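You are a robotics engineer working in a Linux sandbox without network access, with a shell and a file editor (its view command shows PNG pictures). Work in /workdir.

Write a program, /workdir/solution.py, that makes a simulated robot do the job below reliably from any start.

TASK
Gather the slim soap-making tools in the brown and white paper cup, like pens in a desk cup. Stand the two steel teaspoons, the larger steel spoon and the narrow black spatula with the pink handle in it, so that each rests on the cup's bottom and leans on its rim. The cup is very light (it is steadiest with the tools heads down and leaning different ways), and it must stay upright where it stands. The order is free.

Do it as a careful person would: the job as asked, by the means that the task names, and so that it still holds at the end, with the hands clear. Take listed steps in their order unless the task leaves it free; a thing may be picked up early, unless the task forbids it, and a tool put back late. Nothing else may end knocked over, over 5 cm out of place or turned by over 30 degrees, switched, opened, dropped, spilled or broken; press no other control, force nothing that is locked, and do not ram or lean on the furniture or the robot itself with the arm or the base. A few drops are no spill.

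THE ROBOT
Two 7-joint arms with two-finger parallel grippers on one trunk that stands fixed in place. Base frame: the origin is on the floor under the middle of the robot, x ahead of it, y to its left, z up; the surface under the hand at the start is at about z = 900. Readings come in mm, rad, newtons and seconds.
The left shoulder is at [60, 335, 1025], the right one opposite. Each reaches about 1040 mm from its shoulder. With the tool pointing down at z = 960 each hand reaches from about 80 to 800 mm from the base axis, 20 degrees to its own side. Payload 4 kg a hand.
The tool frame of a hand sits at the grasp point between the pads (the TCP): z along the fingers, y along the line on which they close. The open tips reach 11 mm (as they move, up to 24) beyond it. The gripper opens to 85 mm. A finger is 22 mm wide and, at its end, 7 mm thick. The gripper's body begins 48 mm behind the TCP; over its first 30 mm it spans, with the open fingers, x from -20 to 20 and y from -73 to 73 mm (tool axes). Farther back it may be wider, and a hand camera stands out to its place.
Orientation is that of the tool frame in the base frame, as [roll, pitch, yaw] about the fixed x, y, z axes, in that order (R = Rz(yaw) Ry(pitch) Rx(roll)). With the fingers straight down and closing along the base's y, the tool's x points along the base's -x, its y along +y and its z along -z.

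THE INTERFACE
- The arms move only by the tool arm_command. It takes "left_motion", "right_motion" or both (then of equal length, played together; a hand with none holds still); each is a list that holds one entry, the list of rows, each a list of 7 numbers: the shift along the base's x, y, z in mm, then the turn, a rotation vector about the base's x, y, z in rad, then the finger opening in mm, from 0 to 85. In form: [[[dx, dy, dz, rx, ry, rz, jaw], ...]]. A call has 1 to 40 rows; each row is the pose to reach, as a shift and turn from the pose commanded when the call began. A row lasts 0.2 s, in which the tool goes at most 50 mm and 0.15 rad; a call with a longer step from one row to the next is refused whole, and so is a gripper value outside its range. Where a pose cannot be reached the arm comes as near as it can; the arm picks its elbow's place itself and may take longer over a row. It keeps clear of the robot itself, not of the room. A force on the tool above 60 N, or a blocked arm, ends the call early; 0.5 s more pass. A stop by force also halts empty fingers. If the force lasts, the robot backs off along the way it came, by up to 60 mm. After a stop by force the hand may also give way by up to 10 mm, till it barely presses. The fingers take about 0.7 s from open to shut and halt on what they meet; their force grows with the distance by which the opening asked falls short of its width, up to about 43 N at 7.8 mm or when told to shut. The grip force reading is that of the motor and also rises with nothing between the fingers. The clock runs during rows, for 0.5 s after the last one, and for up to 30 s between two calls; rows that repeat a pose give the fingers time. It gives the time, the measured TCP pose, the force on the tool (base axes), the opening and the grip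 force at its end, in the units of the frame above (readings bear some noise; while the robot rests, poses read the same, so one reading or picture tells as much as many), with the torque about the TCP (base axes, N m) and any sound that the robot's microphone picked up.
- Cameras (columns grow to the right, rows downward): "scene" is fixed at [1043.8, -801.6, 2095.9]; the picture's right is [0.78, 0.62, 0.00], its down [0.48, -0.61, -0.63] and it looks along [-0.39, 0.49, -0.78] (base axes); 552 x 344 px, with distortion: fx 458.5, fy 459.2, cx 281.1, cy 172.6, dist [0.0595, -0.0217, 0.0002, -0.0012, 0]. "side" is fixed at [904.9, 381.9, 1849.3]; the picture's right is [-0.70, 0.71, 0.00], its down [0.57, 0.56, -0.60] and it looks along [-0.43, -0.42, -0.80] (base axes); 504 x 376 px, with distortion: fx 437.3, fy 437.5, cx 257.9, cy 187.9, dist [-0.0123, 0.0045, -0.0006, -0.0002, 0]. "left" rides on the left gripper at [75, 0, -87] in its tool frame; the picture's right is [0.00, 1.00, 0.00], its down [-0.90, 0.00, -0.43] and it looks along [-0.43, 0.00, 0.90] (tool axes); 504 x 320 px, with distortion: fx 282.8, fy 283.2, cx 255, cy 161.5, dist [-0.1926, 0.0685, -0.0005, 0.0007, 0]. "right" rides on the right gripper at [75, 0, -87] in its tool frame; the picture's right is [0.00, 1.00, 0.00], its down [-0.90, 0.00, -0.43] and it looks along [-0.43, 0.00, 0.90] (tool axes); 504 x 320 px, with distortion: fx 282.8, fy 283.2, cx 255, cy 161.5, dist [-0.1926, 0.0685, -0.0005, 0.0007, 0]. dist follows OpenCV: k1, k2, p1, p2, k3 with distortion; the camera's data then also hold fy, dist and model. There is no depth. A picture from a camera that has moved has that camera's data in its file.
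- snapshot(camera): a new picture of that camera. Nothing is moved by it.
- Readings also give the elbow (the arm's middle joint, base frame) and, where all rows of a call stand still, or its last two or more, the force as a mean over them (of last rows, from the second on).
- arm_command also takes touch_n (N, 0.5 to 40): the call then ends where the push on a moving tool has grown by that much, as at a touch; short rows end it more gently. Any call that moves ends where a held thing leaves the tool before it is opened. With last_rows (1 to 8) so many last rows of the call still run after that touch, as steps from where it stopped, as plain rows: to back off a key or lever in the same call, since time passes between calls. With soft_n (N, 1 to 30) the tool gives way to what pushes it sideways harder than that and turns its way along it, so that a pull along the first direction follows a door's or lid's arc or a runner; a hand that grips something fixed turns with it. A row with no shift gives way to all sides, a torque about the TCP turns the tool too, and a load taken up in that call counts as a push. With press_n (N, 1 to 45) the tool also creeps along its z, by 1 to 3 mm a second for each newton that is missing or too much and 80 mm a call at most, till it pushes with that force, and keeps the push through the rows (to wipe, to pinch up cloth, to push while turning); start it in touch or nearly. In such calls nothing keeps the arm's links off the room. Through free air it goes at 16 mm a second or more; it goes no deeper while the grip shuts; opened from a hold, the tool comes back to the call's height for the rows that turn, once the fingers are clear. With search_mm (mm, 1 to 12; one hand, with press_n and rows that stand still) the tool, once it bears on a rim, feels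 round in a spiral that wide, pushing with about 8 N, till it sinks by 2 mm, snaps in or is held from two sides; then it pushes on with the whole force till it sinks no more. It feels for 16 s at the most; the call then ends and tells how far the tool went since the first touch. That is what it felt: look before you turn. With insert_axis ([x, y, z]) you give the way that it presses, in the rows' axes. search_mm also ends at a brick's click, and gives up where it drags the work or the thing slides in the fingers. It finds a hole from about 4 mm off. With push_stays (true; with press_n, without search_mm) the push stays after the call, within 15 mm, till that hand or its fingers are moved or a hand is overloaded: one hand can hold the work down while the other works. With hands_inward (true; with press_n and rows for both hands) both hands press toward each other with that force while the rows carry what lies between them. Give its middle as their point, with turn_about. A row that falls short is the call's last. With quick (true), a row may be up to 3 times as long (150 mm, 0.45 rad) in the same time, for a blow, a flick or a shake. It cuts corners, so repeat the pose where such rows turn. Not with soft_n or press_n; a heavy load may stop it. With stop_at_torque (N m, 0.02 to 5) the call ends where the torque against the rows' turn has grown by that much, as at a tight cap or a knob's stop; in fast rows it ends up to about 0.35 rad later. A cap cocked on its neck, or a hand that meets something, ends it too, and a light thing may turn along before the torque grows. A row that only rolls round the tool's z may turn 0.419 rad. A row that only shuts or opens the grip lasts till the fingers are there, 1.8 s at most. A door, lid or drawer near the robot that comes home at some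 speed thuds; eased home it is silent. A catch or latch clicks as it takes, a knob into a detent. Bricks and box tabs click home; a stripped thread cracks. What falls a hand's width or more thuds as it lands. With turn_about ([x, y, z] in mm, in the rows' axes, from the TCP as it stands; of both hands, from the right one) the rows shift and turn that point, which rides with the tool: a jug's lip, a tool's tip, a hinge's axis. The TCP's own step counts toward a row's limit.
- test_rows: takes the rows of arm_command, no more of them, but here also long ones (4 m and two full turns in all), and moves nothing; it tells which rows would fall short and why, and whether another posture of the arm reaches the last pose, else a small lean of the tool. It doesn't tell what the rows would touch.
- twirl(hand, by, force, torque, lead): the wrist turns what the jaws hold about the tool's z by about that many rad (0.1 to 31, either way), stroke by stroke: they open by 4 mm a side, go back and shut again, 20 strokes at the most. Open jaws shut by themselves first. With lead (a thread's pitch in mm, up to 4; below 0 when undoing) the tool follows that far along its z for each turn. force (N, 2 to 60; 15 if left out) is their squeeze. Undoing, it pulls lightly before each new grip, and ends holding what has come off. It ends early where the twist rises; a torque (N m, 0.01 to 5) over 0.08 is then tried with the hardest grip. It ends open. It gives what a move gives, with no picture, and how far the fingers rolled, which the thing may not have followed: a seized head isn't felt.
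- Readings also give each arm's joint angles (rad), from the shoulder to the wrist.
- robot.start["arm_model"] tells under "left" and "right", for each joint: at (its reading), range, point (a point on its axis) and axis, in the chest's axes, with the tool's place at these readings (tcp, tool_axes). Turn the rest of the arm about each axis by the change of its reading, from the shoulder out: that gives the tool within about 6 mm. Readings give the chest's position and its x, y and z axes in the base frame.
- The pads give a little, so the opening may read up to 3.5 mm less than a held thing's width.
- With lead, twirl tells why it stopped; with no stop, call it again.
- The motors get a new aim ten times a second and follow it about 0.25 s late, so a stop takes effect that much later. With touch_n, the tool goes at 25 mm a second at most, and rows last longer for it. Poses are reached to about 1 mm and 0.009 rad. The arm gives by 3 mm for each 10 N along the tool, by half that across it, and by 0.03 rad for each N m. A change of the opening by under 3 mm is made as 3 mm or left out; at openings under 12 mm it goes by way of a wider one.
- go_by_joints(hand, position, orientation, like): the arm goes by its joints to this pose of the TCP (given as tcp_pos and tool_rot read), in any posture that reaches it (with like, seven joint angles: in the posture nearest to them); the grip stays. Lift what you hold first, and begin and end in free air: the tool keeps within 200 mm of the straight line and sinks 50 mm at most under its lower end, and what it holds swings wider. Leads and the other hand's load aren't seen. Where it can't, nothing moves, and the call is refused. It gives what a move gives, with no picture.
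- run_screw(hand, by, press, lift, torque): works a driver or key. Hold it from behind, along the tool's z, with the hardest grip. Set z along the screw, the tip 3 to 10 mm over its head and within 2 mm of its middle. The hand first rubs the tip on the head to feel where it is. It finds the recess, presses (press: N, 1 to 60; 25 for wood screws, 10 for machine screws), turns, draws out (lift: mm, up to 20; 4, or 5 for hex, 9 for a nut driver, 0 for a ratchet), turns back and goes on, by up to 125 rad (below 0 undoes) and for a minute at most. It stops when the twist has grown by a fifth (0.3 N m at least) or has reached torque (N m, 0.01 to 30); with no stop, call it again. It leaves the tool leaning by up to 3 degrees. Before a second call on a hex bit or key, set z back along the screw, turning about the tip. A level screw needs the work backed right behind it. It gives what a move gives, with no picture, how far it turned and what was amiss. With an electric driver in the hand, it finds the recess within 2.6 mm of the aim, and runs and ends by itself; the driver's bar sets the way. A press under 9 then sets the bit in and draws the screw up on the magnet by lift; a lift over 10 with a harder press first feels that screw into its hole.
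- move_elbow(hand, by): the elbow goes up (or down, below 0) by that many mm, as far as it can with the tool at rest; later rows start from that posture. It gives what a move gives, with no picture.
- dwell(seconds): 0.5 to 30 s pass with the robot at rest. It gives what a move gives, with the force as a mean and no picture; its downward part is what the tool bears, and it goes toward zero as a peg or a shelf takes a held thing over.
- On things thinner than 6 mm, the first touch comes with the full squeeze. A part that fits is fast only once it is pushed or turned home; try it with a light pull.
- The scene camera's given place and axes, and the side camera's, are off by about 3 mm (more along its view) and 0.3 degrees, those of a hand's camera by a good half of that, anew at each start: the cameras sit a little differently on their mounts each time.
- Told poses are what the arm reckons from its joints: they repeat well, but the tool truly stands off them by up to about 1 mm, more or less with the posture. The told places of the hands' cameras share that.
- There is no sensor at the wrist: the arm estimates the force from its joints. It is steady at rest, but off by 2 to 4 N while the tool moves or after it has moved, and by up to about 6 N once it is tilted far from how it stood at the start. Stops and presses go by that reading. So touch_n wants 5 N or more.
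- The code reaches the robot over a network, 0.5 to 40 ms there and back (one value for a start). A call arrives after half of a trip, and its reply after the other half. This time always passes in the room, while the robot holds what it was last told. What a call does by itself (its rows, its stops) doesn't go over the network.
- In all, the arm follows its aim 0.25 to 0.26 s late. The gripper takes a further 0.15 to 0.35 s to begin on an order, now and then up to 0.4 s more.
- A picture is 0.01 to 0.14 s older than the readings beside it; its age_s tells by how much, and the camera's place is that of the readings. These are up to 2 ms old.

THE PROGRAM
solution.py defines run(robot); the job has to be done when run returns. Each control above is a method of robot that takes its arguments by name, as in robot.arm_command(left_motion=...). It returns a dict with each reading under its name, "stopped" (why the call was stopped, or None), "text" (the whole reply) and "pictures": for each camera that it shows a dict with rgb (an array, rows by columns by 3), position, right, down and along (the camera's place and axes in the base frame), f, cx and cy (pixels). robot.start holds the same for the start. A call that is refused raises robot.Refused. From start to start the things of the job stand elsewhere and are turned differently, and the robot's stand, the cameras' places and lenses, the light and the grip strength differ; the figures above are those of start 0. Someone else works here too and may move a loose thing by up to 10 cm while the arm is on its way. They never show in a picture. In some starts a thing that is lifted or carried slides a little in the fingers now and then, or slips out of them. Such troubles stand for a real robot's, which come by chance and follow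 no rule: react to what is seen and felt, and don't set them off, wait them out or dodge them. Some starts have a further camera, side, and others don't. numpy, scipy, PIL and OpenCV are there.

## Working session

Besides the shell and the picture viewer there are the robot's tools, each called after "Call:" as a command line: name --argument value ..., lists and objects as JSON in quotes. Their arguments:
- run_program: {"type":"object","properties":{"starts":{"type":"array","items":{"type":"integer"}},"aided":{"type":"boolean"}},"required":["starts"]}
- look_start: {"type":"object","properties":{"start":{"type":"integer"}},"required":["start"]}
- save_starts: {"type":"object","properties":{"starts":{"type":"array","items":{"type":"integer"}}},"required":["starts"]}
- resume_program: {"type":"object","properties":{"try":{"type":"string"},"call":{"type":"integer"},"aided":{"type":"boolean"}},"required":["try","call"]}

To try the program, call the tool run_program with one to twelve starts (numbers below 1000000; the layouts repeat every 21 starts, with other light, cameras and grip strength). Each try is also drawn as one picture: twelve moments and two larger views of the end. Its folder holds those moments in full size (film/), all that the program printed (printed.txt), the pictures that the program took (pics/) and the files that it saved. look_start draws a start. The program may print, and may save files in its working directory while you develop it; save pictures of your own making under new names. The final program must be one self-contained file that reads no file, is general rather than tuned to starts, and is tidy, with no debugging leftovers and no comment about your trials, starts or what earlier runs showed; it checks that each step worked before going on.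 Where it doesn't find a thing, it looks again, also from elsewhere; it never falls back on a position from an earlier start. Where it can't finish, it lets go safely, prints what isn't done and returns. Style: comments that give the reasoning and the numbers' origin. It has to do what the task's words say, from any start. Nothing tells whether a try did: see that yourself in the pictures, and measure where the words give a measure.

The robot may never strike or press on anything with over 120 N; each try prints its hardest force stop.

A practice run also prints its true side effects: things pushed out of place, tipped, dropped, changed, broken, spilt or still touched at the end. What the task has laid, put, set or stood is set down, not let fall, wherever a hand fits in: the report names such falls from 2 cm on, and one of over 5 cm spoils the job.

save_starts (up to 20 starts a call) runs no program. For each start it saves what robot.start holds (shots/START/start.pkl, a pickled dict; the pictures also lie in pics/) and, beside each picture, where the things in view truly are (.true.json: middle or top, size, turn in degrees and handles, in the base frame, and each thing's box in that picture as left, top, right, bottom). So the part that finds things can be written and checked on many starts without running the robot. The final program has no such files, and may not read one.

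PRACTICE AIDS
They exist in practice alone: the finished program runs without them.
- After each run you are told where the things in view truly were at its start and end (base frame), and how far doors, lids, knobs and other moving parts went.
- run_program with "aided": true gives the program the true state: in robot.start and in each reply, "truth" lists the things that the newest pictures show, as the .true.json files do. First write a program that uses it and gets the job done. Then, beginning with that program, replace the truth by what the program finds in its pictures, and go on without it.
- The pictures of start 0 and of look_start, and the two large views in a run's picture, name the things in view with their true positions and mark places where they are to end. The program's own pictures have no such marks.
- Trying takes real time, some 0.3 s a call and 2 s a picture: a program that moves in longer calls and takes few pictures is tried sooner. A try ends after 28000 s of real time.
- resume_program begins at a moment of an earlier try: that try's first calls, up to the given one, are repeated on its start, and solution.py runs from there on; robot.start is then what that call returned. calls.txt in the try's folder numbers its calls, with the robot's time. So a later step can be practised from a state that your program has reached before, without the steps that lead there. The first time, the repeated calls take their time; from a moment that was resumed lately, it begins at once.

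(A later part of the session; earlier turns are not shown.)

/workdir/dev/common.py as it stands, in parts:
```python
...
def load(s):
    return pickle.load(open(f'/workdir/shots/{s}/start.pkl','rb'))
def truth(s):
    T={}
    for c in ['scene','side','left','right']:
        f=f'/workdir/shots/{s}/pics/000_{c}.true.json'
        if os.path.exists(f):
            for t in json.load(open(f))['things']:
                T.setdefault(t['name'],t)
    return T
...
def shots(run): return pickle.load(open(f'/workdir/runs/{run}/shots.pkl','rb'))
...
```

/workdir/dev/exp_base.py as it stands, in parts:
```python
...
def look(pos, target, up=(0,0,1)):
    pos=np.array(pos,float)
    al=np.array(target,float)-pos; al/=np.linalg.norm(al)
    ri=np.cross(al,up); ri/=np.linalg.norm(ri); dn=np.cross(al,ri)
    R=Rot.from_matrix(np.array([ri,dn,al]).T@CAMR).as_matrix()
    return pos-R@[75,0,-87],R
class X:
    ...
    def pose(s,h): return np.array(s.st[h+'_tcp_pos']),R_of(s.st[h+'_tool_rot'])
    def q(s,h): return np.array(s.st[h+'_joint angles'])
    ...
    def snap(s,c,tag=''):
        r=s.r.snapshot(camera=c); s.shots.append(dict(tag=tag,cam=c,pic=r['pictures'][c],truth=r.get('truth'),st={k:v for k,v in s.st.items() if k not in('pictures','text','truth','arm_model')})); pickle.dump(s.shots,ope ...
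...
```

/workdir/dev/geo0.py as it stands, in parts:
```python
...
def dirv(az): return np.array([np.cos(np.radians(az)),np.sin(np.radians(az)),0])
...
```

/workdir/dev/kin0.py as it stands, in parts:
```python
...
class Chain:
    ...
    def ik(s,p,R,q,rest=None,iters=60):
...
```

```bash
cd /workdir; cat dev/exp_base.py; cat dev/geo0.py; cat dev/exp1.py; cat dev/mont.py
```

```text
import time, pickle
CAMR=np.array([[0,1,0],[-.902,0,-.431],[-.431,0,.902]])
def look(pos, target, up=(0,0,1)):
    pos=np.array(pos,float)
    al=np.array(target,float)-pos; al/=np.linalg.norm(al)
    ri=np.cross(al,up); ri/=np.linalg.norm(ri); dn=np.cross(al,ri)
    R=Rot.from_matrix(np.array([ri,dn,al]).T@CAMR).as_matrix()
    return pos-R@[75,0,-87],R
class X:
    def __init__(s,robot):
        s.r=robot; s.st=robot.start; s.ch={h:Chain(robot.start,h) for h in('left','right')}; s.jaw={'left':85,'right':85}; s.shots=[]
        s.cmd={h:s.pose(h) for h in s.ch}
    def pose(s,h): return np.array(s.st[h+'_tcp_pos']),R_of(s.st[h+'_tool_rot'])
    def q(s,h): return np.array(s.st[h+'_joint angles'])
    def rows(s,h,poses,jaw=None,**kw):
        if jaw is not None: s.jaw[h]=jaw
        for i in range(0,len(poses),40):
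            p0,R0=s.cmd[h]
            rows=[[*map(float,p-p0),*map(float,Rot.from_matrix(R@R0.T).as_rotvec()),s.jaw[h]] for p,R in poses[i:i+40]]
            s.st=s.r.arm_command(**{h+'_motion':[rows]},**kw); s.cmd[h]=poses[i:i+40][-1]
            if s.st['stopped']: print('stopped',s.st['stopped']); s.cmd[h]=s.pose(h); break
        p,R=s.pose(h); e=np.linalg.norm(p-poses[-1][0]); a=Rot.from_matrix(R@poses[-1][1].T).magnitude()
        if e>2.5 or a>.02: print(h,'err %.1f %.3f'%(e,a),np.round(s.q(h),2),'t',s.st['time'],'F',s.st[h+'_force'],'open',s.st[h+'_opening'],s.st[h+'_gripper_force'])
        if e>5 or a>.05: s.cmd[h]=s.pose(h); print([l for l in s.st['text'].split('\n') if 'short' in l])
    def line(s,h,p,R=None,step=40,astep=.13,jaw=None,**kw):
        p0,R0=s.cmd[h]; R=R0 if R is None else R; p=np.array(p,float)
        rv=Rot.from_matrix(R@R0.T).as_rotvec(); n=int(max(np.linalg.norm(p-p0)/step,np.linalg.norm(rv)/astep))+1
        s.rows(h,[(p0+(p-p0)*k/n,Rot.from_rotvec(rv*k/n).as_matrix()@R0) for k in range(1,n+1)],jaw,**kw)
    def joint(s,h,p,R,zmin=1080):
        c=s.ch[h]; q0=s.q(h)
        seeds=np.tile(q0,(5,1)); seeds[1:,6]=[-2.4,-.8,.8,2.4]
        q,e=c.ik(p,R,seeds); cost=np.abs(q-q0).sum(1)+e; q1=q[np.argmin(cost)]
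        if e[np.argmin(cost)]>1: print('ik',np.round(q1,2),e[np.argmin(cost)].round(1))
        t=np.linspace(0,1,200); P,RR,_,_=c.fk(q0+t[:,None]*(q1-q0))
        P+= (s.cmd[h][0]-P[0])*(1-t[:,None])+(p-P[-1])*t[:,None]
        P[:,2]=np.maximum(P[:,2],min(P[0,2],P[-1,2]))
        d=np.maximum(np.linalg.norm(np.diff(P,axis=0),axis=1)/40,Rot.from_matrix(RR[1:]@RR[:-1].transpose(0,2,1)).magnitude()/.12)
        cum=np.r_[0,np.cumsum(d)]; n=int(cum[-1])+1; idx=np.searchsorted(cum,np.linspace(0,cum[-1],n+1)[1:-1])
        s.rows(h,[(P[i],RR[i]) for i in idx]+[(np.array(p,float),R)])
    def snap(s,c,tag=''):
        r=s.r.snapshot(camera=c); s.shots.append(dict(tag=tag,cam=c,pic=r['pictures'][c],truth=r.get('truth'),st={k:v for k,v in s.st.items() if k not in('pictures','text','truth','arm_model')})); pickle.dump(s.shots,open('shots.pkl','wb')); return r
def tilted(zdir_az,tilt,camlow):
    a=np.radians(zdir_az); t=np.radians(tilt); u=np.array([np.cos(a),np.sin(a),0])
    z=u*np.sin(t)-np.array([0,0,np.cos(t)]); x=u*np.cos(t)+np.array([0,0,np.sin(t)])
    if camlow: x=-x
    return np.array([x,np.cross(z,x),z]).T
def tr(r,name):
    for t in r.get('truth') or []:
        if t['name']==name: return t
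def short(t): return None if t is None else {k:t.get(k) for k in('centre','yaw','tilt','foot_top_z','handles')}
def Rz(a): return Rot.from_euler('z',a,degrees=True).as_matrix()
def grasp_pose(c,yaw,along,tau,camlow,clear=0):
    u=np.array([np.cos(np.radians(yaw)),np.sin(np.radians(yaw)),0]); t=np.radians(tau)
    corner=np.array([c[0],c[1],900+clear])+along*u
    p=corner-u*(24*np.sin(t)-11*np.cos(t))+np.array([0,0,24*np.cos(t)+11*abs(np.sin(t))])
    return p,tilted(yaw,tau,camlow)
SP_X=np.array([-70,-55,-45,-30,-15,0,15,22,28]); SP_Z=np.array([1.5,1,2,5,8.2,11,13.2,13,11.])
def frame(a,b):
    a=a/np.linalg.norm(a); b=b-a*(a@b); b/=np.linalg.norm(b); return np.array([a,b,np.cross(a,b)]).T
def dirv(az): return np.array([np.cos(np.radians(az)),np.sin(np.radians(az)),0])
def place_pose(kind,cup,foot,phi,psi,gap,lift,back=False):
    k={'tea':1,'spoon':1.35}.get(kind)
    F=np.array([cup[0]+foot[0],cup[1]+foot[1],905+lift]); Q=np.array([cup[0],cup[1],1011])+dirv(phi)*(41.5-gap)
    tip=np.array([70*k,0,10.5*k]) if k else np.array([117.5,0,2.5])
    al=tip[0]-np.linalg.norm(Q-F)
    c=np.array([al,0,(np.interp(al/k,SP_X,SP_Z)-1)*k if k else (8 if back else 0)])
    R=frame(Q-F,dirv(psi))@frame(c-tip,np.array([0,0,-1.])).T
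    return F-R@tip,R
def pick_place(x,h,name,kind,tau,along,foot,phi,psi,gap,lift=1.5,back=False,camlow=False):
    def T(n):
        for c in('side','scene'):
            t=tr(x.snap(c,'truth'),n)
            if t: return t
    t=T(name); cup=T('used paper cup')['centre']; yaw=t['yaw']+(180 if kind=='spat' else 0)
    print('====',name,short(t),cup)
    p,R=grasp_pose(t['centre'],yaw,along,tau,camlow,0.8)
    Rt=Rz(yaw); pt=np.array([*t['centre'][:2],900.]); Gp,GR=Rt.T@(p-pt),Rt.T@R
    x.line(h,np.r_[x.cmd[h][0][:2],1150])
    x.joint(h,p+[0,0,180],R); x.line(h,p+[0,0,40],jaw=26); x.snap(h,'pre')
    x.line(h,p,step=12); x.rows(h,[x.cmd[h]]*2,jaw=0); x.snap(h,'shut')
    x.line(h,p+[0,0,200],step=25); x.snap(h,'up')
    pp,Rp=place_pose(kind,cup,foot,phi,psi,gap,lift,back); p1,R1=pp+Rp@Gp,Rp@GR
    x.joint(h,p1+[0,0,130],R1); print(short(tr(x.snap(h,'over'),name)))
    x.line(h,p1+[0,0,20],step=20); x.line(h,p1,step=6); print('want',(pp+Rp@[0,0,7]).round(1)); print(short(T(name)))
    x.rows(h,[x.cmd[h]]*4,jaw=float(x.st[h+'_opening'])+7); x.snap(h,'released')
    x.line(h,p1-R1[:,2]*35,step=10); x.line(h,p1-R1[:,2]*60+[0,0,80])
    r=x.snap(h,'after')
    for n in('mica spoon','teaspoon','spoon','silicone spatula','used paper cup'):
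        t=tr(r,n)
        if t and np.hypot(*np.subtract(t['centre'],cup)[:2])<70: print('   ',n,np.subtract(t['centre'],[cup[0],cup[1],905]),short(t))
    x.line(h,np.array([cup[0],cup[1],1180.])-dirv(psi)*30,tilted(psi,10,False)); x.snap(h,'top')
    x.joint(h,np.array([400,420 if h=='left' else -420,1200.]),tilted(0,0,True))
import numpy as np
from scipy.spatial.transform import Rotation as Rot
from scipy.spatial import cKDTree
SP_X=np.array([-70,-55,-45,-30,-15,0,15,22,28]); SP_Z=np.array([1.5,1,2,5,8.2,11,13.2,13,11.])
def spoon_pts(k):
    xs=np.arange(-68,27,3.); z=np.interp(xs,SP_X,SP_Z); P=[np.c_[xs,np.full_like(xs,y),z] for y in(-3,3)]
    for rho,n in((1,32),(.8,24),(.55,16),(.25,6)):
        a=np.arange(n)*2*np.pi/n
        P.append(np.c_[48+21*rho*np.cos(a),13.5*rho*np.sin(a),np.full(n,1+8.5*rho**2.5)])
    return np.vstack(P)*k,1.2*k
def spat_pts():
    g=np.array([[x,y,2.5] for x in np.arange(115,47,-4.5) for y in np.linspace(-14.5,14.5,7)])
    xs=np.arange(-115,50,4.); w=np.interp(xs,[-115,50],[5,2.5])
    return np.vstack([g]+[np.c_[xs,s*w,np.full_like(xs,z)] for s in(-1,1) for z in(2.5,5.5)]),2.5
PTS={'tea':spoon_pts(1),'spoon':spoon_pts(1.35),'spat':spat_pts()}
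def box(x,y,z,step):
    ax=[np.linspace(a,b,max(2,int((b-a)/step)+2)) for a,b in(x,y,z)]
    G=np.stack(np.meshgrid(*ax,indexing='ij'),-1); m=np.ones(G.shape[:3],bool); m[1:-1,1:-1,1:-1]=False
    return G[m]
def hand_pts(op):
    g=op/2; P=[box((-11,11),(g,g+6.5),(17,24),6),box((-11,11),(g,g+14),(-15,17),8),box((-19,19),(g,g+15),(-50,-13),10)]
    for t in np.linspace(0,1,8): P.append(box((-14,14),(g+17+t*28,g+30+t*29),(-20-t*42-6,-20-t*42),10))
    P=np.vstack(P); P=np.vstack([P,P*[1,-1,1]])
    return np.vstack([P,box((-19,19),(-42,42),(-95,-48),12),box((-38,38),(-38,38),(-200,-92),16),box((64,100),(-20,20),(-118,-82),12),box((-55,-28),(-18,18),(-120,-78),12)])
def cup_dist(P):
    r=np.hypot(P[...,0],P[...,1]); z=P[...,2]
    zc=np.clip(z,0,112); d=np.hypot(np.maximum(np.abs(r-(29.8+zc*12.4/112))-.7,0),z-zc)
    return np.minimum(d,np.hypot(r-43.3,z-110.3)-1.7)
def frame(a,b):
    a=a/np.linalg.norm(a); b=b-a*(a@b); b/=np.linalg.norm(b); return np.array([a,b,np.cross(a,b)]).T
def dirv(az): return np.array([np.cos(np.radians(az)),np.sin(np.radians(az)),0])
def place(kind,foot,phi,psi,gap,lift):
    k={'tea':1,'spoon':1.35}.get(kind); back=np.cos(np.radians(phi-psi))<0
    F=np.array([foot[0],foot[1],5+lift]); Q=np.array([0,0,111])+dirv(phi)*(41.5-gap-(4 if k==1 else 6)*abs(np.sin(np.radians(phi-psi))))
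    tip=np.array([70*k,0,10*k]) if k else np.array([117.5,0,2.5])
    al=tip[0]-np.linalg.norm(Q-F)
    c=np.array([al,0,(np.interp(al/k,SP_X,SP_Z)+(1 if back else -1))*k if k else (8 if back else 0)])
    R=frame(Q-F,dirv(psi))@frame(c-tip,np.array([0,0,-1.])).T
    p=F-R@tip; P,r=PTS[kind]; p[2]+=5+lift-((P@R.T)[:,2].min()+p[2]-r)
    return p,R
def grasp(along,tau):
    t=np.radians(tau); z=np.array([np.sin(t),0,-np.cos(t)]); x=np.array([np.cos(t),0,np.sin(t)])
    return np.array([along,0,.8])-24*z+11*x*np.sign(tau+.01),np.array([x,np.cross(z,x),z]).T
LOG=open('log.txt','w')
NAMES=('mica spoon','teaspoon','spoon','silicone spatula','used paper cup')
def state(r,cup):
    for n in NAMES:
        t=tr(r,n)
        if t and np.hypot(*np.subtract(t['centre'],cup)[:2])<70:
            c=np.subtract(t['centre'],[cup[0],cup[1],905]); s=f"  {n[:8]} c{c} tilt {t['tilt']} z{t['foot_top_z']}"
            if 'handles' in t: s+=f" h{np.subtract(t['handles'][0],[cup[0],cup[1],905])}"
            print(s,file=LOG,flush=True)
def pp(x,h,name,kind,tau,along,foot,phi,psi,gap,lift=2):
    def T(n):
        for c in('side','scene'):
            t=tr(x.snap(c,'truth'),n)
            if t: return t
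    t=T(name); cup=T('used paper cup')['centre']; yaw=t['yaw']+(180 if kind=='spat' else 0)
    p,R=grasp_pose(t['centre'],yaw,along,tau,False,0.8)
    Rt=Rz(yaw); pt=np.array([*t['centre'][:2],900.]); Gp,GR=Rt.T@(p-pt),Rt.T@R
    Rh=tilted(yaw,tau-30*(name=='teaspoon'),False); x.joint(h,p+[0,0,140],Rh); x.line(h,p+[0,0,40],R,jaw=26); x.snap(h,'pre')
    x.line(h,p,step=12); x.rows(h,[x.cmd[h]]*2,jaw=0); x.snap(h,'shut')
    x.line(h,p+[0,0,50],step=25); x.line(h,p+[0,0,200],Rh,step=25); x.snap(h,'up')
    pp,Rp=place(kind,foot,phi,psi,gap,lift); pp=pp+[cup[0],cup[1],900]; p1,R1=pp+Rp@Gp,Rp@GR
    x.joint(h,p1+[0,0,125],R1); x.snap(h,'over')
    x.line(h,p1+[0,0,20],step=20); x.line(h,p1,step=6); print(name,'want',(pp+Rp@[0,0,7]-[cup[0],cup[1],905]).round(1),file=LOG); state(x.snap('side','in'),cup)
    x.rows(h,[x.cmd[h]]*4,jaw=float(x.st[h+'_opening'])+7); print(' released',file=LOG); state(x.st,cup); x.snap(h,'released')
    x.line(h,p1-R1[:,2]*35,step=10); x.line(h,p1-R1[:,2]*60+[0,0,80])
    print(' after',file=LOG); state(x.snap(h,'after'),cup)
    x.line(h,np.array([cup[0],cup[1],1150.])-dirv(psi)*120,tilted(psi,15,False)); x.snap(h,'top')
    x.joint(h,np.array([400,420 if h=='left' else -420,1200.]),tilted(0,0,True))
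def run(robot):
    x=X(robot)
    x.joint('left',np.array([400,420,1200.]),tilted(0,0,True))
    pp(x,'right','teaspoon','tea',30,-38,(10,11),30,25,7)
    pp(x,'left','mica spoon','tea',30,-38,(4,-11.5),-27,-22,7)
    pp(x,'right','spoon','spoon',35,-50,(-14,0),185,5,3)
    pp(x,'right','silicone spatula','spat',35,-50,(-1,10),-80,5,3)
    robot.dwell(seconds=20); r=x.snap('side','end'); print('end',file=LOG); state(r,tr(r,'used paper cup')['centre'])
import sys,pickle,numpy as np,cv2
def mont(ims,out,cols=2,scale=1.6,labels=None):
    ims=[cv2.resize(i,None,fx=scale,fy=scale,interpolation=cv2.INTER_CUBIC) for i in ims]
    H=max(i.shape[0] for i in ims);W=max(i.shape[1] for i in ims)
    rows=(len(ims)+cols-1)//cols; M=np.zeros((rows*H,cols*W,3),np.uint8)
    for k,i in enumerate(ims):
        if i.ndim==2: i=np.dstack([i]*3)
        i=np.ascontiguousarray(i)
        cv2.putText(i,str(labels[k] if labels else k),(4,18),0,.6,(255,0,0),2)
        M[k//cols*H:k//cols*H+i.shape[0],k%cols*W:k%cols*W+i.shape[1]]=i
    cv2.imwrite(out,M[:,:,::-1])
if __name__=='__main__':
    S=pickle.load(open(f'/workdir/runs/{sys.argv[1]}/shots.pkl','rb'))
    idx=eval(sys.argv[2]) if len(sys.argv)>2 else range(len(S))
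    mont([S[i]['pic']['rgb'] for i in idx],'/workdir/dev/m.png',int(sys.argv[3]) if len(sys.argv)>3 else 2,float(sys.argv[4]) if len(sys.argv)>4 else 1.6,[f"{i} {S[i]['tag']}" for i in idx])
```

```bash
cd /workdir; cat dev/opt.py; cat runs/010_start2/log.txt | head -150
```

```text
from geo0 import *
import sys
np.set_printoptions(precision=1,suppress=True,linewidth=200)
D={'tea':(-38,8.4,21,[12,0,7]),'spoon':(-50,11,45,[16,0,9]),'spat':(-50,14.4,30,[10,0,4])}
H={k:hand_pts(d[1]+6) for k,d in D.items()}; H={k:h[h[:,2]>-100] for k,h in H.items()}
def ev(v,K,tau_tea,dpsi,show=False):
    v=v.reshape(4,4); old=[]; cl=[]; mom=np.zeros(2); m=10; pen=0
    for i,k in enumerate(K):
        f,phi,psi=v[i,:2],v[i,2]*2,v[i,3]*2
        P,r=PTS[k]; p,R=place(k,f,phi,psi,7 if k=='tea' else 3,2); Q=P@R.T+p
        gp,gR=grasp(D[k][0],tau_tea if k=='tea' else 30); Hh=H[k]@(R@gR).T+p+R@gp
        c=[cup_dist(Q[Q[:,2]<60]).min()-r+1,cup_dist(Hh[H[k][:,2]<10]).min(),cup_dist(Hh[H[k][:,2]>=10]).min()+2,9,9]
        if old:
            S=(Q[None,Q[:,2]<130]+np.array([0,6,14,24,36,50,66,85,105])[:,None,None]*[0,0,1]).reshape(-1,3)
            c[3]=min(t.query(S,distance_upper_bound=13)[0].min()-r-ro for t,ro in old); c[4]=min(t.query(Hh,distance_upper_bound=15)[0].min()-ro-2 for t,ro in old)
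        p,R=place(k,f,phi,psi,0,0); old.append((cKDTree(P@R.T+p),r)); mom+=D[k][2]*(p+R@D[k][3])[:2]; m+=D[k][2]
        cl+=c; lean=np.degrees(np.arccos(-R[2,0])); off=(phi-psi+90)%180-90
        d=(41.5*dirv(phi)[:2]-f); slip=abs((np.degrees(np.arctan2(d[1],d[0]))-phi+180)%360-180)
        pen+=max(0,abs(psi)-dpsi)*.3+(k!='spat')*max(0,abs(off)-25)*.1+max(0,np.linalg.norm(mom/m)-19)*.5+max(0,slip-15)*.1+max(0,f@dirv(phi)[:2]-15)*.5
        if show: print(k,'foot',f,'phi %.0f psi %.0f lean %.0f tilt %.0f'%(phi,psi,lean,np.degrees(np.arccos(-(R@gR)[2,2]))),'clear',np.minimum(c,20),'com',mom/m)
    cl=np.minimum(cl,12); return np.log(np.exp(-cl).sum())+pen
A=['tea','tea','spoon','spat']; B=['spoon','tea','tea','spat']
jobs=[(A,[10,10,15,7, 6,-12,-15,-7, -12,0,90,0, -2,0,45,0]),(A,[10,10,15,7, 6,-12,-15,-7, -12,0,90,0, -2,0,-45,0]),(A,[10,10,20,7, 6,-12,-20,-7, -10,0,0,0, -19,0,90,0]),
(B,[13,0,0,0, -4,10,25,10, -4,-10,-25,-10, -18,0,90,0]),(A,[12,0,0,0, 4,-10,-25,-10, -6,5,25,10, -18,0,90,0]),(B,[12,5,10,5, -2,-5,-15,-5, -8,10,30,10, -18,0,90,0])]
for K,v0 in jobs:
    a=(K,float(sys.argv[1]),float(sys.argv[2]))
    v=np.array(v0,float); fb=ev(v,*a); rng=np.random.default_rng(0)
    for it in range(3500):
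        w=v+rng.normal(size=16)*(rng.random(16)<.25)*3*(1-it/3800); f=ev(w,*a)
        if f<fb: v,fb=w,f
    print('score',round(-fb,2)); ev(v,*a,True)
teaspoon want [21.4 14.3 71.3]
  teaspoon c[21. 14. 70.] tilt 83 z[905.0, 1046.0] h[24. 14. 90.]
  used pap c[ 0.  0. 51.] tilt 0 z[900.0, 1012.0]
 released
  teaspoon c[26. 13. 68.] tilt 80 z[903.0, 1044.0] h[29. 14. 87.]
  used pap c[ 0.  0. 51.] tilt 0 z[900.0, 1012.0]
 after
  teaspoon c[26. 13. 68.] tilt 80 z[903.0, 1044.0] h[29. 14. 87.]
  used pap c[ 0.  0. 51.] tilt 0 z[900.0, 1012.0]
mica spoon want [ 19.6 -13.4  70.6]
  mica spo c[ 18. -14.  71.] tilt 80 z[905.0, 1046.0] h[ 22. -14.  90.]
  teaspoon c[26. 13. 68.] tilt 80 z[903.0, 1044.0] h[29. 14. 87.]
  used pap c[ 0.  0. 51.] tilt 0 z[900.0, 1012.0]
 released
  mica spo c[ 23. -15.  68.] tilt 78 z[902.0, 1043.0] h[ 27. -16.  87.]
  teaspoon c[26. 14. 68.] tilt 80 z[903.0, 1044.0] h[29. 14. 87.]
  used pap c[ 0.  0. 51.] tilt 0 z[900.0, 1012.0]
 after
  mica spo c[ 23. -15.  68.] tilt 78 z[902.0, 1043.0] h[ 27. -16.  87.]
  teaspoon c[26. 14. 68.] tilt 80 z[903.0, 1044.0] h[29. 14. 87.]
  used pap c[ 0.  0. 51.] tilt 0 z[900.0, 1012.0]
spoon want [-28.9  -2.4  95.7]
  mica spo c[ 23. -15.  68.] tilt 78 z[902.0, 1043.0] h[ 27. -16.  87.]
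  teaspoon c[26. 14. 68.] tilt 80 z[903.0, 1044.0] h[29. 14. 87.]
  spoon c[-30.  -3.  95.] tilt 103 z[905.0, 1094.0] h[-36.  -4. 120.]
  used pap c[ 0.  0. 51.] tilt 0 z[900.0, 1012.0]
 released
  mica spo c[ 23. -15.  68.] tilt 78 z[902.0, 1043.0] h[ 27. -16.  87.]
  teaspoon c[26. 14. 68.] tilt 80 z[903.0, 1044.0] h[29. 14. 87.]
  spoon c[-33.  -3.  93.] tilt 104 z[904.0, 1092.0] h[-39.  -3. 118.]
  used pap c[ 0.  0. 51.] tilt 0 z[900.0, 1012.0]
 after
  mica spo c[ 23. -15.  68.] tilt 78 z[902.0, 1043.0] h[ 27. -16.  87.]
  teaspoon c[26. 14. 68.] tilt 80 z[903.0, 1044.0] h[29. 14. 87.]
  spoon c[-33.  -3.  93.] tilt 104 z[904.0, 1092.0] h[-39.  -3. 118.]
  used pap c[ 0.  0. 51.] tilt 0 z[900.0, 1012.0]
silicone spatula want [ -1.1 -34.6 116.5]
  mica spo c[ 23. -15.  68.] tilt 78 z[902.0, 1043.0] h[ 27. -16.  87.]
  teaspoon c[26. 14. 68.] tilt 80 z[903.0, 1044.0] h[29. 14. 87.]
  spoon c[-33.  -3.  93.] tilt 104 z[904.0, 1092.0] h[-39.  -3. 118.]
  silicone c[  2. -34. 115.] tilt 90 z[905.0, 1136.0]
  used pap c[ 0.  0. 51.] tilt 0 z[900.0, 1012.0]
 released
  mica spo c[ 23. -15.  68.] tilt 78 z[902.0, 1043.0] h[ 27. -15.  86.]
  teaspoon c[26. 13. 68.] tilt 80 z[903.0, 1044.0] h[29. 14. 87.]
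  spoon c[-33.  -3.  93.] tilt 104 z[904.0, 1092.0] h[-39.  -3. 118.]
  silicone c[  2. -36. 114.] tilt 89 z[904.0, 1134.0]
  used pap c[ 0.  0. 51.] tilt 0 z[900.0, 1012.0]
 after
  mica spo c[ 23. -15.  68.] tilt 78 z[902.0, 1043.0] h[ 27. -15.  86.]
  teaspoon c[26. 13. 68.] tilt 80 z[903.0, 1044.0] h[29. 14. 87.]
  spoon c[-33.  -3.  93.] tilt 104 z[904.0, 1092.0] h[-39.  -3. 118.]
  silicone c[  2. -36. 114.] tilt 89 z[904.0, 1134.0]
  used pap c[ 0.  0. 51.] tilt 0 z[900.0, 1012.0]
end
  mica spo c[ 23. -15.  68.] tilt 78 z[902.0, 1043.0] h[ 27. -15.  86.]
  teaspoon c[26. 13. 68.] tilt 80 z[903.0, 1044.0] h[29. 14. 87.]
  spoon c[-33.  -3.  93.] tilt 104 z[904.0, 1092.0] h[-39.  -3. 118.]
  silicone c[  2. -36. 114.] tilt 89 z[904.0, 1134.0]
  used pap c[ 0.  0. 51.] tilt 0 z[900.0, 1012.0]
```

```bash
cd /workdir; python -c "
import sys; sys.path.insert(0,'dev')
from common import *
S=shots('010_start2')
print([(i,s['tag'],s['cam']) for i,s in enumerate(S) if s['tag']!='truth'])
idx=[i for i,s in enumerate(S) if s['tag'] in('pre','shut','up','over','released','after','top')]
print(idx)
"; ls runs/010_start2
```

```text
[(2, 'pre', 'right'), (3, 'shut', 'right'), (4, 'up', 'right'), (5, 'over', 'right'), (6, 'in', 'side'), (7, 'released', 'right'), (8, 'after', 'right'), (9, 'top', 'right'), (12, 'pre', 'left'), (13, 'shut', 'left'), (14, 'up', 'left'), (15, 'over', 'left'), (16, 'in', 'side'), (17, 'released', 'left'), (18, 'after', 'left'), (19, 'top', 'left'), (22, 'pre', 'right'), (23, 'shut', 'right'), (24, 'up', 'right'), (25, 'over', 'right'), (26, 'in', 'side'), (27, 'released', 'right'), (28, 'after', 'right'), (29, 'top', 'right'), (32, 'pre', 'right'), (33, 'shut', 'right'), (34, 'up', 'right'), (35, 'over', 'right'), (36, 'in', 'side'), (37, 'released',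 'right'), (38, 'after', 'right'), (39, 'top', 'right'), (40, 'end', 'side')]
[2, 3, 4, 5, 7, 8, 9, 12, 13, 14, 15, 17, 18, 19, 22, 23, 24, 25, 27, 28, 29, 32, 33, 34, 35, 37, 38, 39]
calls.txt
film
film.png
log.txt
pics
printed.txt
shots.pkl
solution.py
```

View /workdir/start0/pics/000_scene.png

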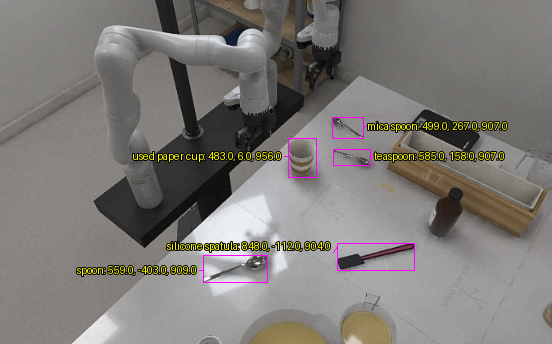

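```bash
cd /workdir; python dev/mont.py 010_start2 "[2,3,4,5,7,9,22,24,25,29,35,39]" 3 1.2
```

```text
(no output)
```

View /workdir/dev/m.png

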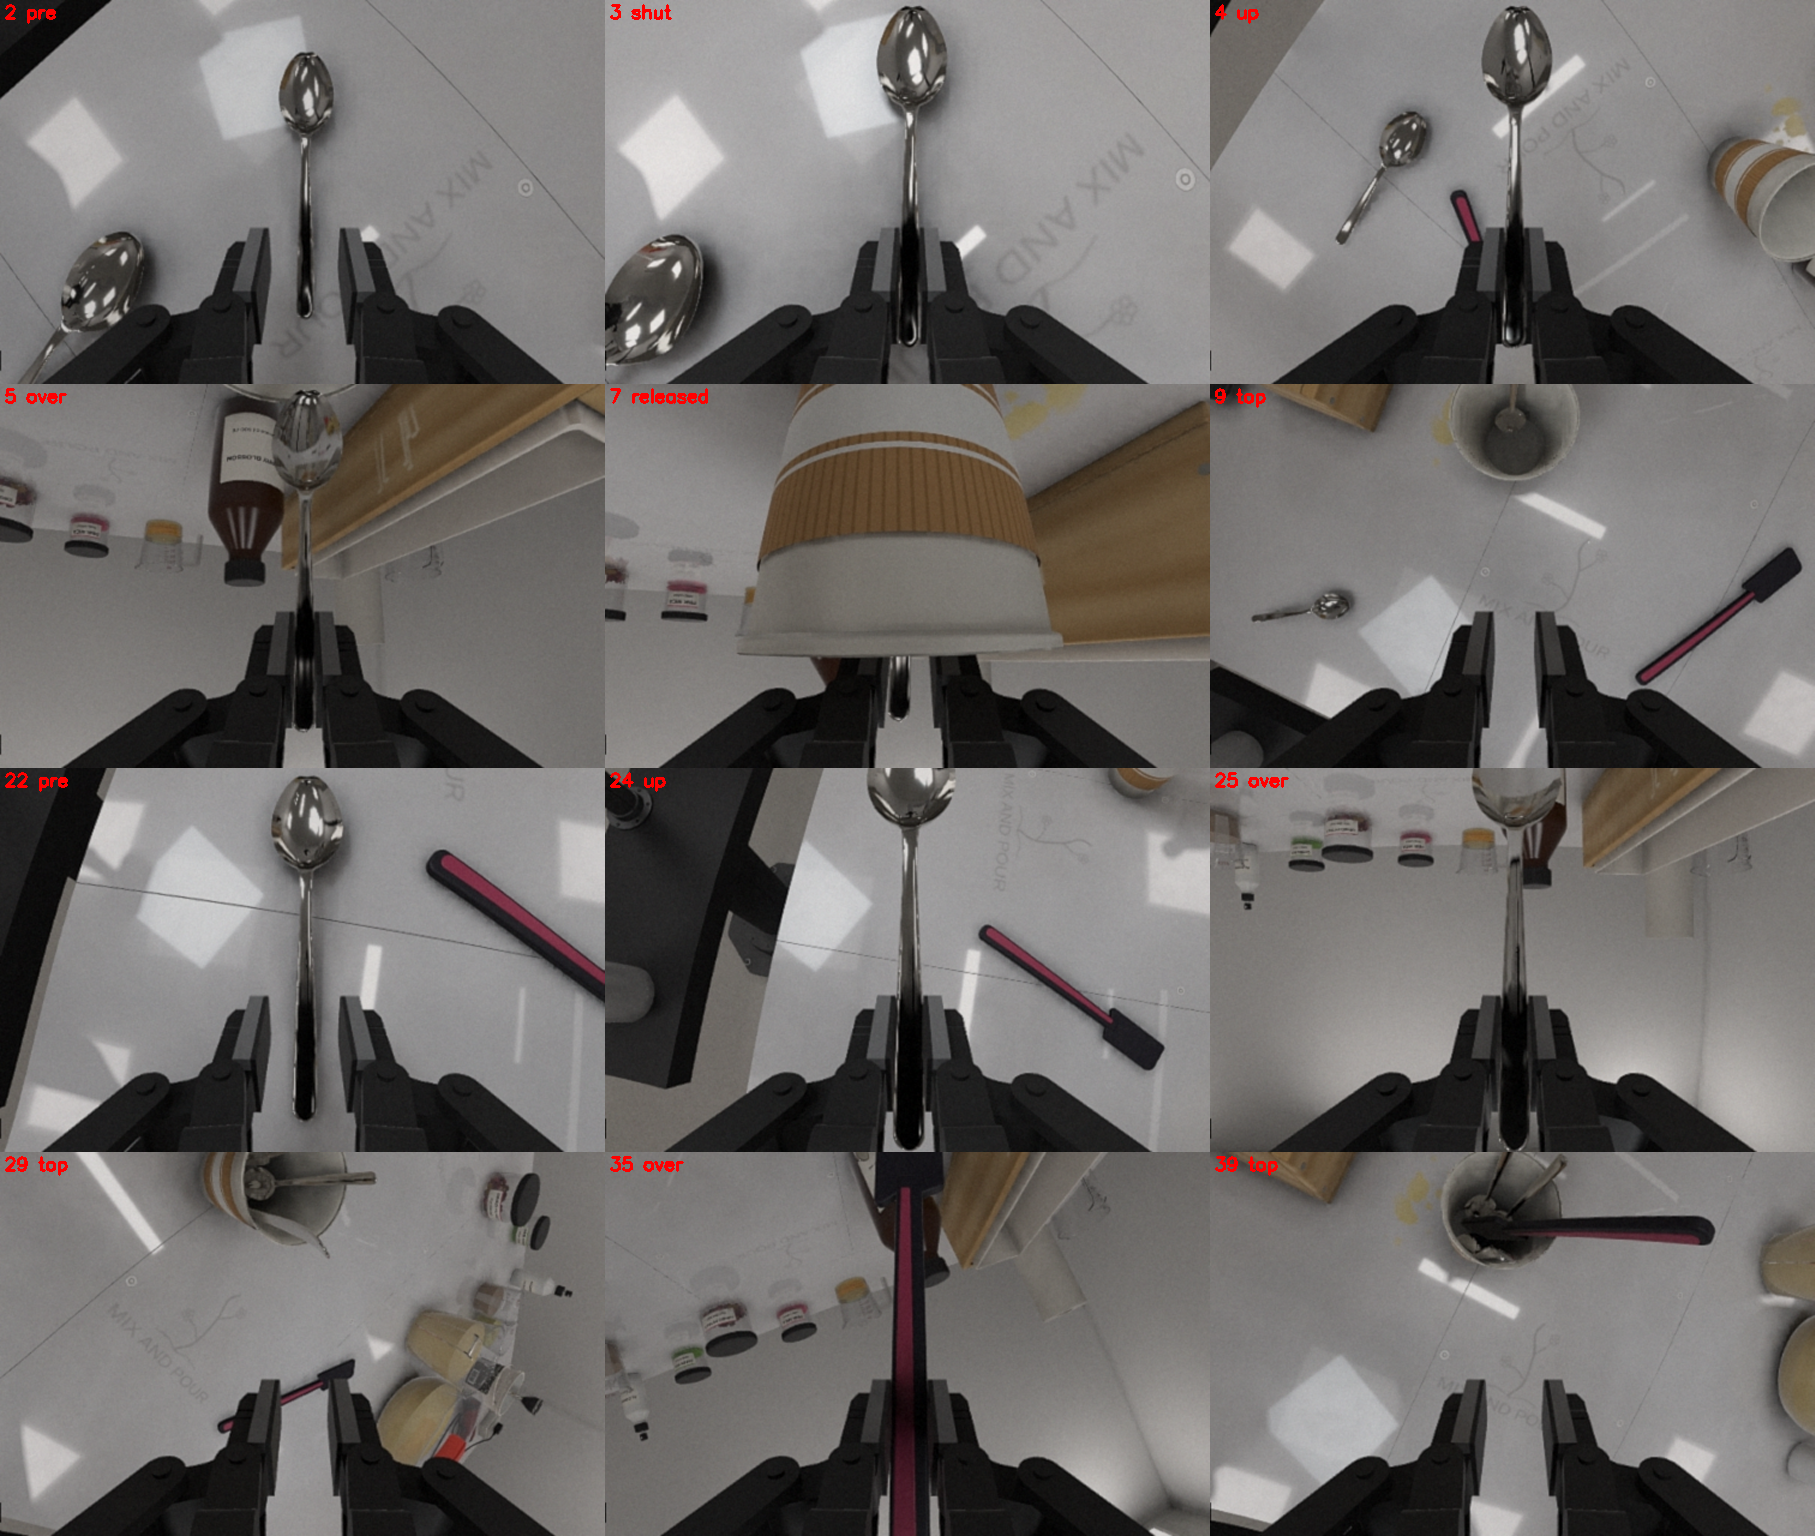

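```bash
cd /workdir/dev; cat > t1.py <<'E'
from common import *
from kin0 import *
import collections
np.set_printoptions(precision=2,suppress=True,linewidth=200)
st=load(0); print(Chain(st,'left').lo,Chain(st,'left').hi); print(Chain(st,'left').axis,Chain(st,'left').point)
A=collections.defaultdict(list)
for s in range(40):
    for n,t in truth(s).items():
        A[n].append(t)
for n,L in A.items():
    c=np.array([t.get('centre',t.get('top')) for t in L]); sz=np.array([t['size'] for t in L]) if 'size' in L[0] else np.zeros((1,3))
    print(n,len(L),'min',c.min(0),'max',c.max(0),'size',sz.min(0),sz.max(0))
print(truth(0)['used paper cup'],truth(0)['spoon'])
E
python t1.py
```

```text
[-3.05 -2.2  -3.05  0.03 -3.05 -2.04 -3.05] [3.05 2.2  3.05 2.53 3.05 2.04 3.05]
[[ 0.    0.   -1.  ]
 [-0.05  1.    0.  ]
 [ 0.21  0.01  0.98]
 [ 0.46  0.88 -0.11]
 [ 0.89 -0.46  0.03]
 [ 0.46  0.89  0.  ]
 [ 0.   -0.   -1.  ]] [[  60.07  329.89  896.4 ]
 [  59.77  335.29 1024.8 ]
 [ 103.27  343.88 1230.6 ]
 [ 144.17  340.57 1437.  ]
 [ 325.65  238.23 1443.7 ]
 [ 419.34  188.92 1446.7 ]
 [ 419.44  188.72 1279.2 ]]
mica spoon 40 min [387.  -6. 907.] max [742. 433. 907.] size [140.  29.  14.] [140.  29.  14.]
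teaspoon 40 min [399. -87. 907.] max [641. 311. 907.] size [140.  29.  14.] [140.  29.  14.]
spoon 40 min [ 389. -424.  909.] max [730.  50. 909.] size [189.  39.  18.] [189.  39.  18.]
silicone spatula 40 min [ 414. -522.  904.] max [891. -26. 904.] size [235.  34.   8.] [235.  34.   8.]
used paper cup 40 min [ 483. -232.  956.] max [886. 170. 956.] size [ 90.  88. 112.] [ 90.  88. 112.]
used cup 34 min [ 483. -232.  905.] max [886. 170. 905.] size [42. 42.] [42. 42.]
digital scale tare button 12 min [644. 380. 919.] max [744. 430. 919.] size [0. 0. 0.] [0. 0. 0.]
digital scale 1 min [730. 435. 909.] max [730. 435. 909.] size [170. 220.  18.] [170. 220.  18.]
nozzle cap 2 min [ 654. -632. 1061.] max [ 654. -582. 1061.] size [61. 61. 52.] [61. 61. 52.]
fragrance bottle cap 1 min [ 898.   88. 1069.] max [ 898.   88. 1069.] size [36. 36. 18.] [36. 36. 18.]
fragrance bottle 1 min [898.  88. 987.] max [898.  88. 987.] size [ 72.  72. 175.] [ 72.  72. 175.]
titanium dioxide bottle 1 min [ 654. -632.  975.] max [ 654. -632.  975.] size [ 69.  69. 150.] [ 69.  69. 150.]
loaf mould liner 1 min [875. 255. 968.] max [875. 255. 968.] size [ 91. 411. 112.] [ 91. 411. 112.]
wooden mould box 1 min [875. 255. 956.] max [875. 255. 956.] size [119. 439. 112.] [119. 439. 112.]
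{'name': 'used paper cup', 'centre': [483.0, 6.0, 956.0], 'size': [90.0, 88.0, 112.0], 'yaw': 163.0, 'tilt': 0, 'foot_top_z': [900.0, 1012.0], 'box': [288, 138, 316, 177]} {'name': 'spoon', 'centre': [559.0, -403.0, 909.0], 'size': [189.0, 39.0, 18.0], 'yaw': 58.0, 'tilt': 0, 'foot_top_z': [900.0, 918.0], 'handles': [[545.0, -425.0, 908.0]], 'box': [203, 255, 267, 282]}
```

```bash
cd /workdir; cat > dev/exp2.py <<'E'
LOG=open('log.txt','w')
def seeds(c,side,p):
    sh=c.point[1]; az=np.arctan2(p[1]-sh[1],p[0]-sh[0])
    return np.array([[-az,.5,0,1.4,0,1.1,j] for j in(-2,0,2)])
def goto(x,h,p,R):
    c=x.ch[h]; q,e=c.ik(p,R,seeds(c,h,p)); k=np.argmin(e+np.abs(q[:,6])*.1); t0=x.st['time']; w=time.time(); q0=x.q(h)
    if e[k]>1: print('no ik',h,p.round(),e[k].round(1),file=LOG); return False
    try:
        x.st=x.r.go_by_joints(hand=h,position=list(map(float,p)),orientation=list(map(float,Rot.from_matrix(R).as_euler('xyz'))),like=list(map(float,q[k])))
    except x.r.Refused as ex:
        print('refused',h,p.round(),q0.round(2),q[k].round(2),ex,file=LOG,flush=True); return False
    x.cmd[h]=(p,R)
    print(h,p.round(),'dt %.1f real %.1f'%(x.st['time']-t0,time.time()-w),'from',q0.round(2),'like',q[k].round(2),'got',x.q(h).round(2),x.st['stopped'],'err',np.linalg.norm(x.pose(h)[0]-p).round(1),file=LOG,flush=True)
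    return True
def down(xy,hgt,az):
    return look([xy[0],xy[1],900+hgt],[xy[0],xy[1],900],dirv(az))
def run(robot):
    x=X(robot)
    for h,sg in(('left',1),('right',-1)):
        for xy in((520,400),(780,400),(780,130),(520,130)) if h=='left' else ((520,-130),(780,-130),(780,-400),(520,-400)):
            az=np.degrees(np.arctan2(xy[1]-sg*335,xy[0]-60))
            if h=='left' and xy==(520,400):
                goto(x,'right',*down((400,-480),400,-20))
            if goto(x,h,*down(xy,420,az)): x.snap(h,'survey')
        goto(x,h,*down((400,sg*480),400,sg*20))
    for c in('scene','side'):
        try: x.snap(c,'fixed')
        except Exception as ex: print(ex)
    T={t['name']:t for s in x.shots for t in s['truth']}
    for n in('used paper cup','mica spoon','spoon'):
        c=T[n]['centre']; h='left' if c[1]>0 else 'right'; sg=1 if h=='left' else -1
        az=np.degrees(np.arctan2(c[1]-sg*335,c[0]-60))
        if 'cup' in n:
            if goto(x,h,*look(np.array([c[0],c[1],1230.])-dirv(az)*150,[c[0],c[1],950],(0,0,1))): x.snap(h,'cup')
            if goto(x,h,*down(c[:2]-dirv(az)[:2]*90,330,az)): x.snap(h,'cup')
        elif goto(x,h,*down(c[:2],300,az)): x.snap(h,n)
        goto(x,h,*down((400,sg*480),400,sg*20))
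E
cat dev/kin0.py dev/exp_base.py dev/geo0.py dev/exp2.py > solution.py
```

```text
(no output)
```

Call:
run_program --starts '[0,3,4,5,8,15]' --aided true

```text
start 0: the program ran to its end; ended at 59 s after 28 calls; force stops 0; side effects: none; picture: runs/011_start0/film.png
truly, at the start (base frame, mm): mica spoon middle [499.0, 267.0, 907.0], turned 177.0 degrees; teaspoon middle [585.0, 158.0, 907.0], turned 9.0 degrees; spoon middle [559.0, -403.0, 909.0], turned 58.0 degrees; silicone spatula middle [848.0, -112.0, 904.0], turned 54.0 degrees; used paper cup middle [483.0, 6.0, 956.0], turned 163.0 degrees
truly, at the end (base frame, mm): mica spoon middle [499.0, 267.0, 907.0], turned 177.0 degrees; used cup top [483.0, 6.0, 905.0], turned 163.0 degrees; teaspoon middle [585.0, 158.0, 907.0], turned 9.0 degrees; spoon middle [559.0, -403.0, 909.0], turned 58.0 degrees; silicone spatula middle [848.0, -112.0, 904.0], turned 54.0 degrees; used paper cup middle [483.0, 6.0, 956.0], turned 163.0 degrees; nozzle cap middle [704.0, -632.0, 1061.0], turned -70.0 degrees; digital scale tare button middle [694.0, 380.0, 919.0], slid to -0.0 (shut 0.0, open 2.0); titanium dioxide bottle middle [704.0, -632.0, 975.0], turned -70.0 degrees
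truly, parts that move: digital scale tare button slides from 0 (shut) to 2 (open) mm: -0 at the start, -0 to -0 on the way, -0 at the end; timer dial turns from 0 (shut) to 355 (open) degrees: 0 at the start, 0 to 0 on the way, 0 at the end

start 3: the program ran to its end; ended at 57 s after 26 calls; force stops 0; side effects: none; picture: runs/011_start3/film.png
truly, at the start (base frame, mm): mica spoon middle [669.0, -6.0, 907.0], turned -7.0 degrees; used cup top [886.0, 0.0, 905.0], turned -123.0 degrees; teaspoon middle [629.0, 86.0, 907.0], turned -16.0 degrees; spoon middle [606.0, -186.0, 909.0], turned -173.0 degrees; silicone spatula middle [610.0, -323.0, 904.0], turned 149.0 degrees; used paper cup middle [886.0, 0.0, 956.0], turned -123.0 degrees
truly, at the end (base frame, mm): mica spoon middle [669.0, -6.0, 907.0], turned -7.0 degrees; used cup top [886.0, 0.0, 905.0], turned -123.0 degrees; teaspoon middle [629.0, 86.0, 907.0], turned -16.0 degrees; spoon middle [606.0, -186.0, 909.0], turned -173.0 degrees; silicone spatula middle [610.0, -323.0, 904.0], turned 149.0 degrees; used paper cup middle [886.0, 0.0, 956.0], turned -123.0 degrees; nozzle cap middle [754.0, -582.0, 1061.0], turned -70.0 degrees
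truly, parts that move: digital scale tare button slides from 0 (shut) to 2 (open) mm: -0 at the start, -0 to -0 on the way, -0 at the end; timer dial turns from 0 (shut) to 355 (open) degrees: 0 at the start, 0 to 0 on the way, 0 at the end

start 4: the program ran to its end; ended at 56 s after 28 calls; force stops 0; side effects: none; picture: runs/011_start4/film.png
truly, at the start (base frame, mm): mica spoon middle [559.0, 190.0, 907.0], turned 153.0 degrees; used cup top [745.0, -60.0, 905.0], turned 106.0 degrees; teaspoon middle [511.0, -87.0, 907.0], turned 89.0 degrees; spoon middle [623.0, -424.0, 909.0], turned -124.0 degrees; silicone spatula middle [751.0, -234.0, 904.0], turned 16.0 degrees; used paper cup middle [745.0, -60.0, 956.0], turned 106.0 degrees
truly, at the end (base frame, mm): mica spoon middle [559.0, 190.0, 907.0], turned 153.0 degrees; used cup top [745.0, -60.0, 905.0], turned 106.0 degrees; teaspoon middle [511.0, -87.0, 907.0], turned 89.0 degrees; spoon middle [623.0, -424.0, 909.0], turned -124.0 degrees; silicone spatula middle [751.0, -234.0, 904.0], turned 16.0 degrees; used paper cup middle [745.0, -60.0, 956.0], turned 106.0 degrees; nozzle cap middle [754.0, -632.0, 1061.0], turned -70.0 degrees
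truly, parts that move: digital scale tare button slides from 0 (shut) to 2 (open) mm: -0 at the start, -0 to -0 on the way, -0 at the end; timer dial turns from 0 (shut) to 355 (open) degrees: 0 at the start, 0 to 0 on the way, 0 at the end

start 5: the program ran to its end; ended at 55 s after 28 calls; force stops 0; side effects: none; picture: runs/011_start5/film.png
truly, at the start (base frame, mm): mica spoon middle [519.0, 142.0, 907.0], turned -33.0 degrees; teaspoon middle [558.0, 23.0, 907.0], turned -162.0 degrees; spoon middle [544.0, -281.0, 909.0], turned 179.0 degrees; silicone spatula middle [813.0, -139.0, 904.0], turned 30.0 degrees; used paper cup middle [597.0, -102.0, 956.0], turned 135.0 degrees
truly, at the end (base frame, mm): mica spoon middle [519.0, 142.0, 907.0], turned -33.0 degrees; used cup top [597.0, -102.0, 905.0], turned 135.0 degrees; teaspoon middle [558.0, 23.0, 907.0], turned -162.0 degrees; spoon middle [544.0, -281.0, 909.0], turned 179.0 degrees; silicone spatula middle [813.0, -139.0, 904.0], turned 30.0 degrees; used paper cup middle [597.0, -102.0, 956.0], turned 135.0 degrees; nozzle cap middle [654.0, -632.0, 1061.0], turned -70.0 degrees; digital scale tare button middle [644.0, 380.0, 919.0], slid to -0.0 (shut 0.0, open 2.0); titanium dioxide bottle middle [654.0, -632.0, 975.0], turned -70.0 degrees
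truly, parts that move: digital scale tare button slides from 0 (shut) to 2 (open) mm: -0 at the start, -0 to -0 on the way, -0 at the end; timer dial turns from 0 (shut) to 355 (open) degrees: 0 at the start, 0 to 0 on the way, 0 at the end

start 8: the program ran to its end; ended at 58 s after 28 calls; force stops 0; side effects: none; picture: runs/011_start8/film.png
truly, at the start (base frame, mm): mica spoon middle [541.0, 135.0, 907.0], turned 69.0 degrees; used cup top [675.0, 99.0, 905.0], turned -40.0 degrees; teaspoon middle [476.0, 309.0, 907.0], turned -31.0 degrees; spoon middle [549.0, -51.0, 909.0], turned 85.0 degrees; silicone spatula middle [891.0, -44.0, 904.0], turned -6.0 degrees; used paper cup middle [675.0, 99.0, 956.0], turned -40.0 degrees
truly, at the end (base frame, mm): mica spoon middle [541.0, 135.0, 907.0], turned 69.0 degrees; teaspoon middle [476.0, 309.0, 907.0], turned -31.0 degrees; spoon middle [549.0, -51.0, 909.0], turned 85.0 degrees; silicone spatula middle [891.0, -44.0, 904.0], turned -6.0 degrees; used paper cup middle [675.0, 99.0, 956.0], turned -40.0 degrees; nozzle cap middle [704.0, -532.0, 1061.0], turned -70.0 degrees; titanium dioxide bottle middle [704.0, -532.0, 975.0], turned -70.0 degrees; digital scale tare button middle [694.0, 480.0, 919.0], slid to -0.0 (shut 0.0, open 2.0)
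truly, parts that move: digital scale tare button slides from 0 (shut) to 2 (open) mm: -0 at the start, -0 to -0 on the way, -0 at the end; timer dial turns from 0 (shut) to 355 (open) degrees: 0 at the start, 0 to 0 on the way, 0 at the end

start 15: the program ran to its end; ended at 55 s after 28 calls; force stops 0; side effects: none; picture: runs/011_start15/film.png
truly, at the start (base frame, mm): mica spoon middle [663.0, 96.0, 907.0], turned 115.0 degrees; used cup top [869.0, -118.0, 905.0], turned -112.0 degrees; teaspoon middle [409.0, 124.0, 907.0], turned -159.0 degrees; spoon middle [434.0, -398.0, 909.0], turned 120.0 degrees; silicone spatula middle [568.0, -345.0, 904.0], turned -101.0 degrees; used paper cup middle [869.0, -118.0, 956.0], turned -112.0 degrees; digital scale tare button middle [644.0, 380.0, 919.0], slid to -0.0 (shut 0.0, open 2.0); digital scale middle [730.0, 435.0, 909.0], turned -90.0 degrees
truly, at the end (base frame, mm): mica spoon middle [663.0, 96.0, 907.0], turned 115.0 degrees; used cup top [869.0, -118.0, 905.0], turned -112.0 degrees; teaspoon middle [409.0, 124.0, 907.0], turned -159.0 degrees; spoon middle [434.0, -398.0, 909.0], turned 120.0 degrees; silicone spatula middle [568.0, -345.0, 904.0], turned -101.0 degrees; used paper cup middle [869.0, -118.0, 956.0], turned -112.0 degrees; nozzle cap middle [654.0, -632.0, 1061.0], turned -70.0 degrees; digital scale tare button middle [644.0, 380.0, 919.0], slid to -0.0 (shut 0.0, open 2.0); titanium dioxide bottle middle [654.0, -632.0, 975.0], turned -70.0 degrees
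truly, parts that move: digital scale tare button slides from 0 (shut) to 2 (open) mm: -0 at the start, -0 to -0 on the way, -0 at the end; timer dial turns from 0 (shut) to 355 (open) degrees: 0 at the start, 0 to 0 on the way, 0 at the end
```

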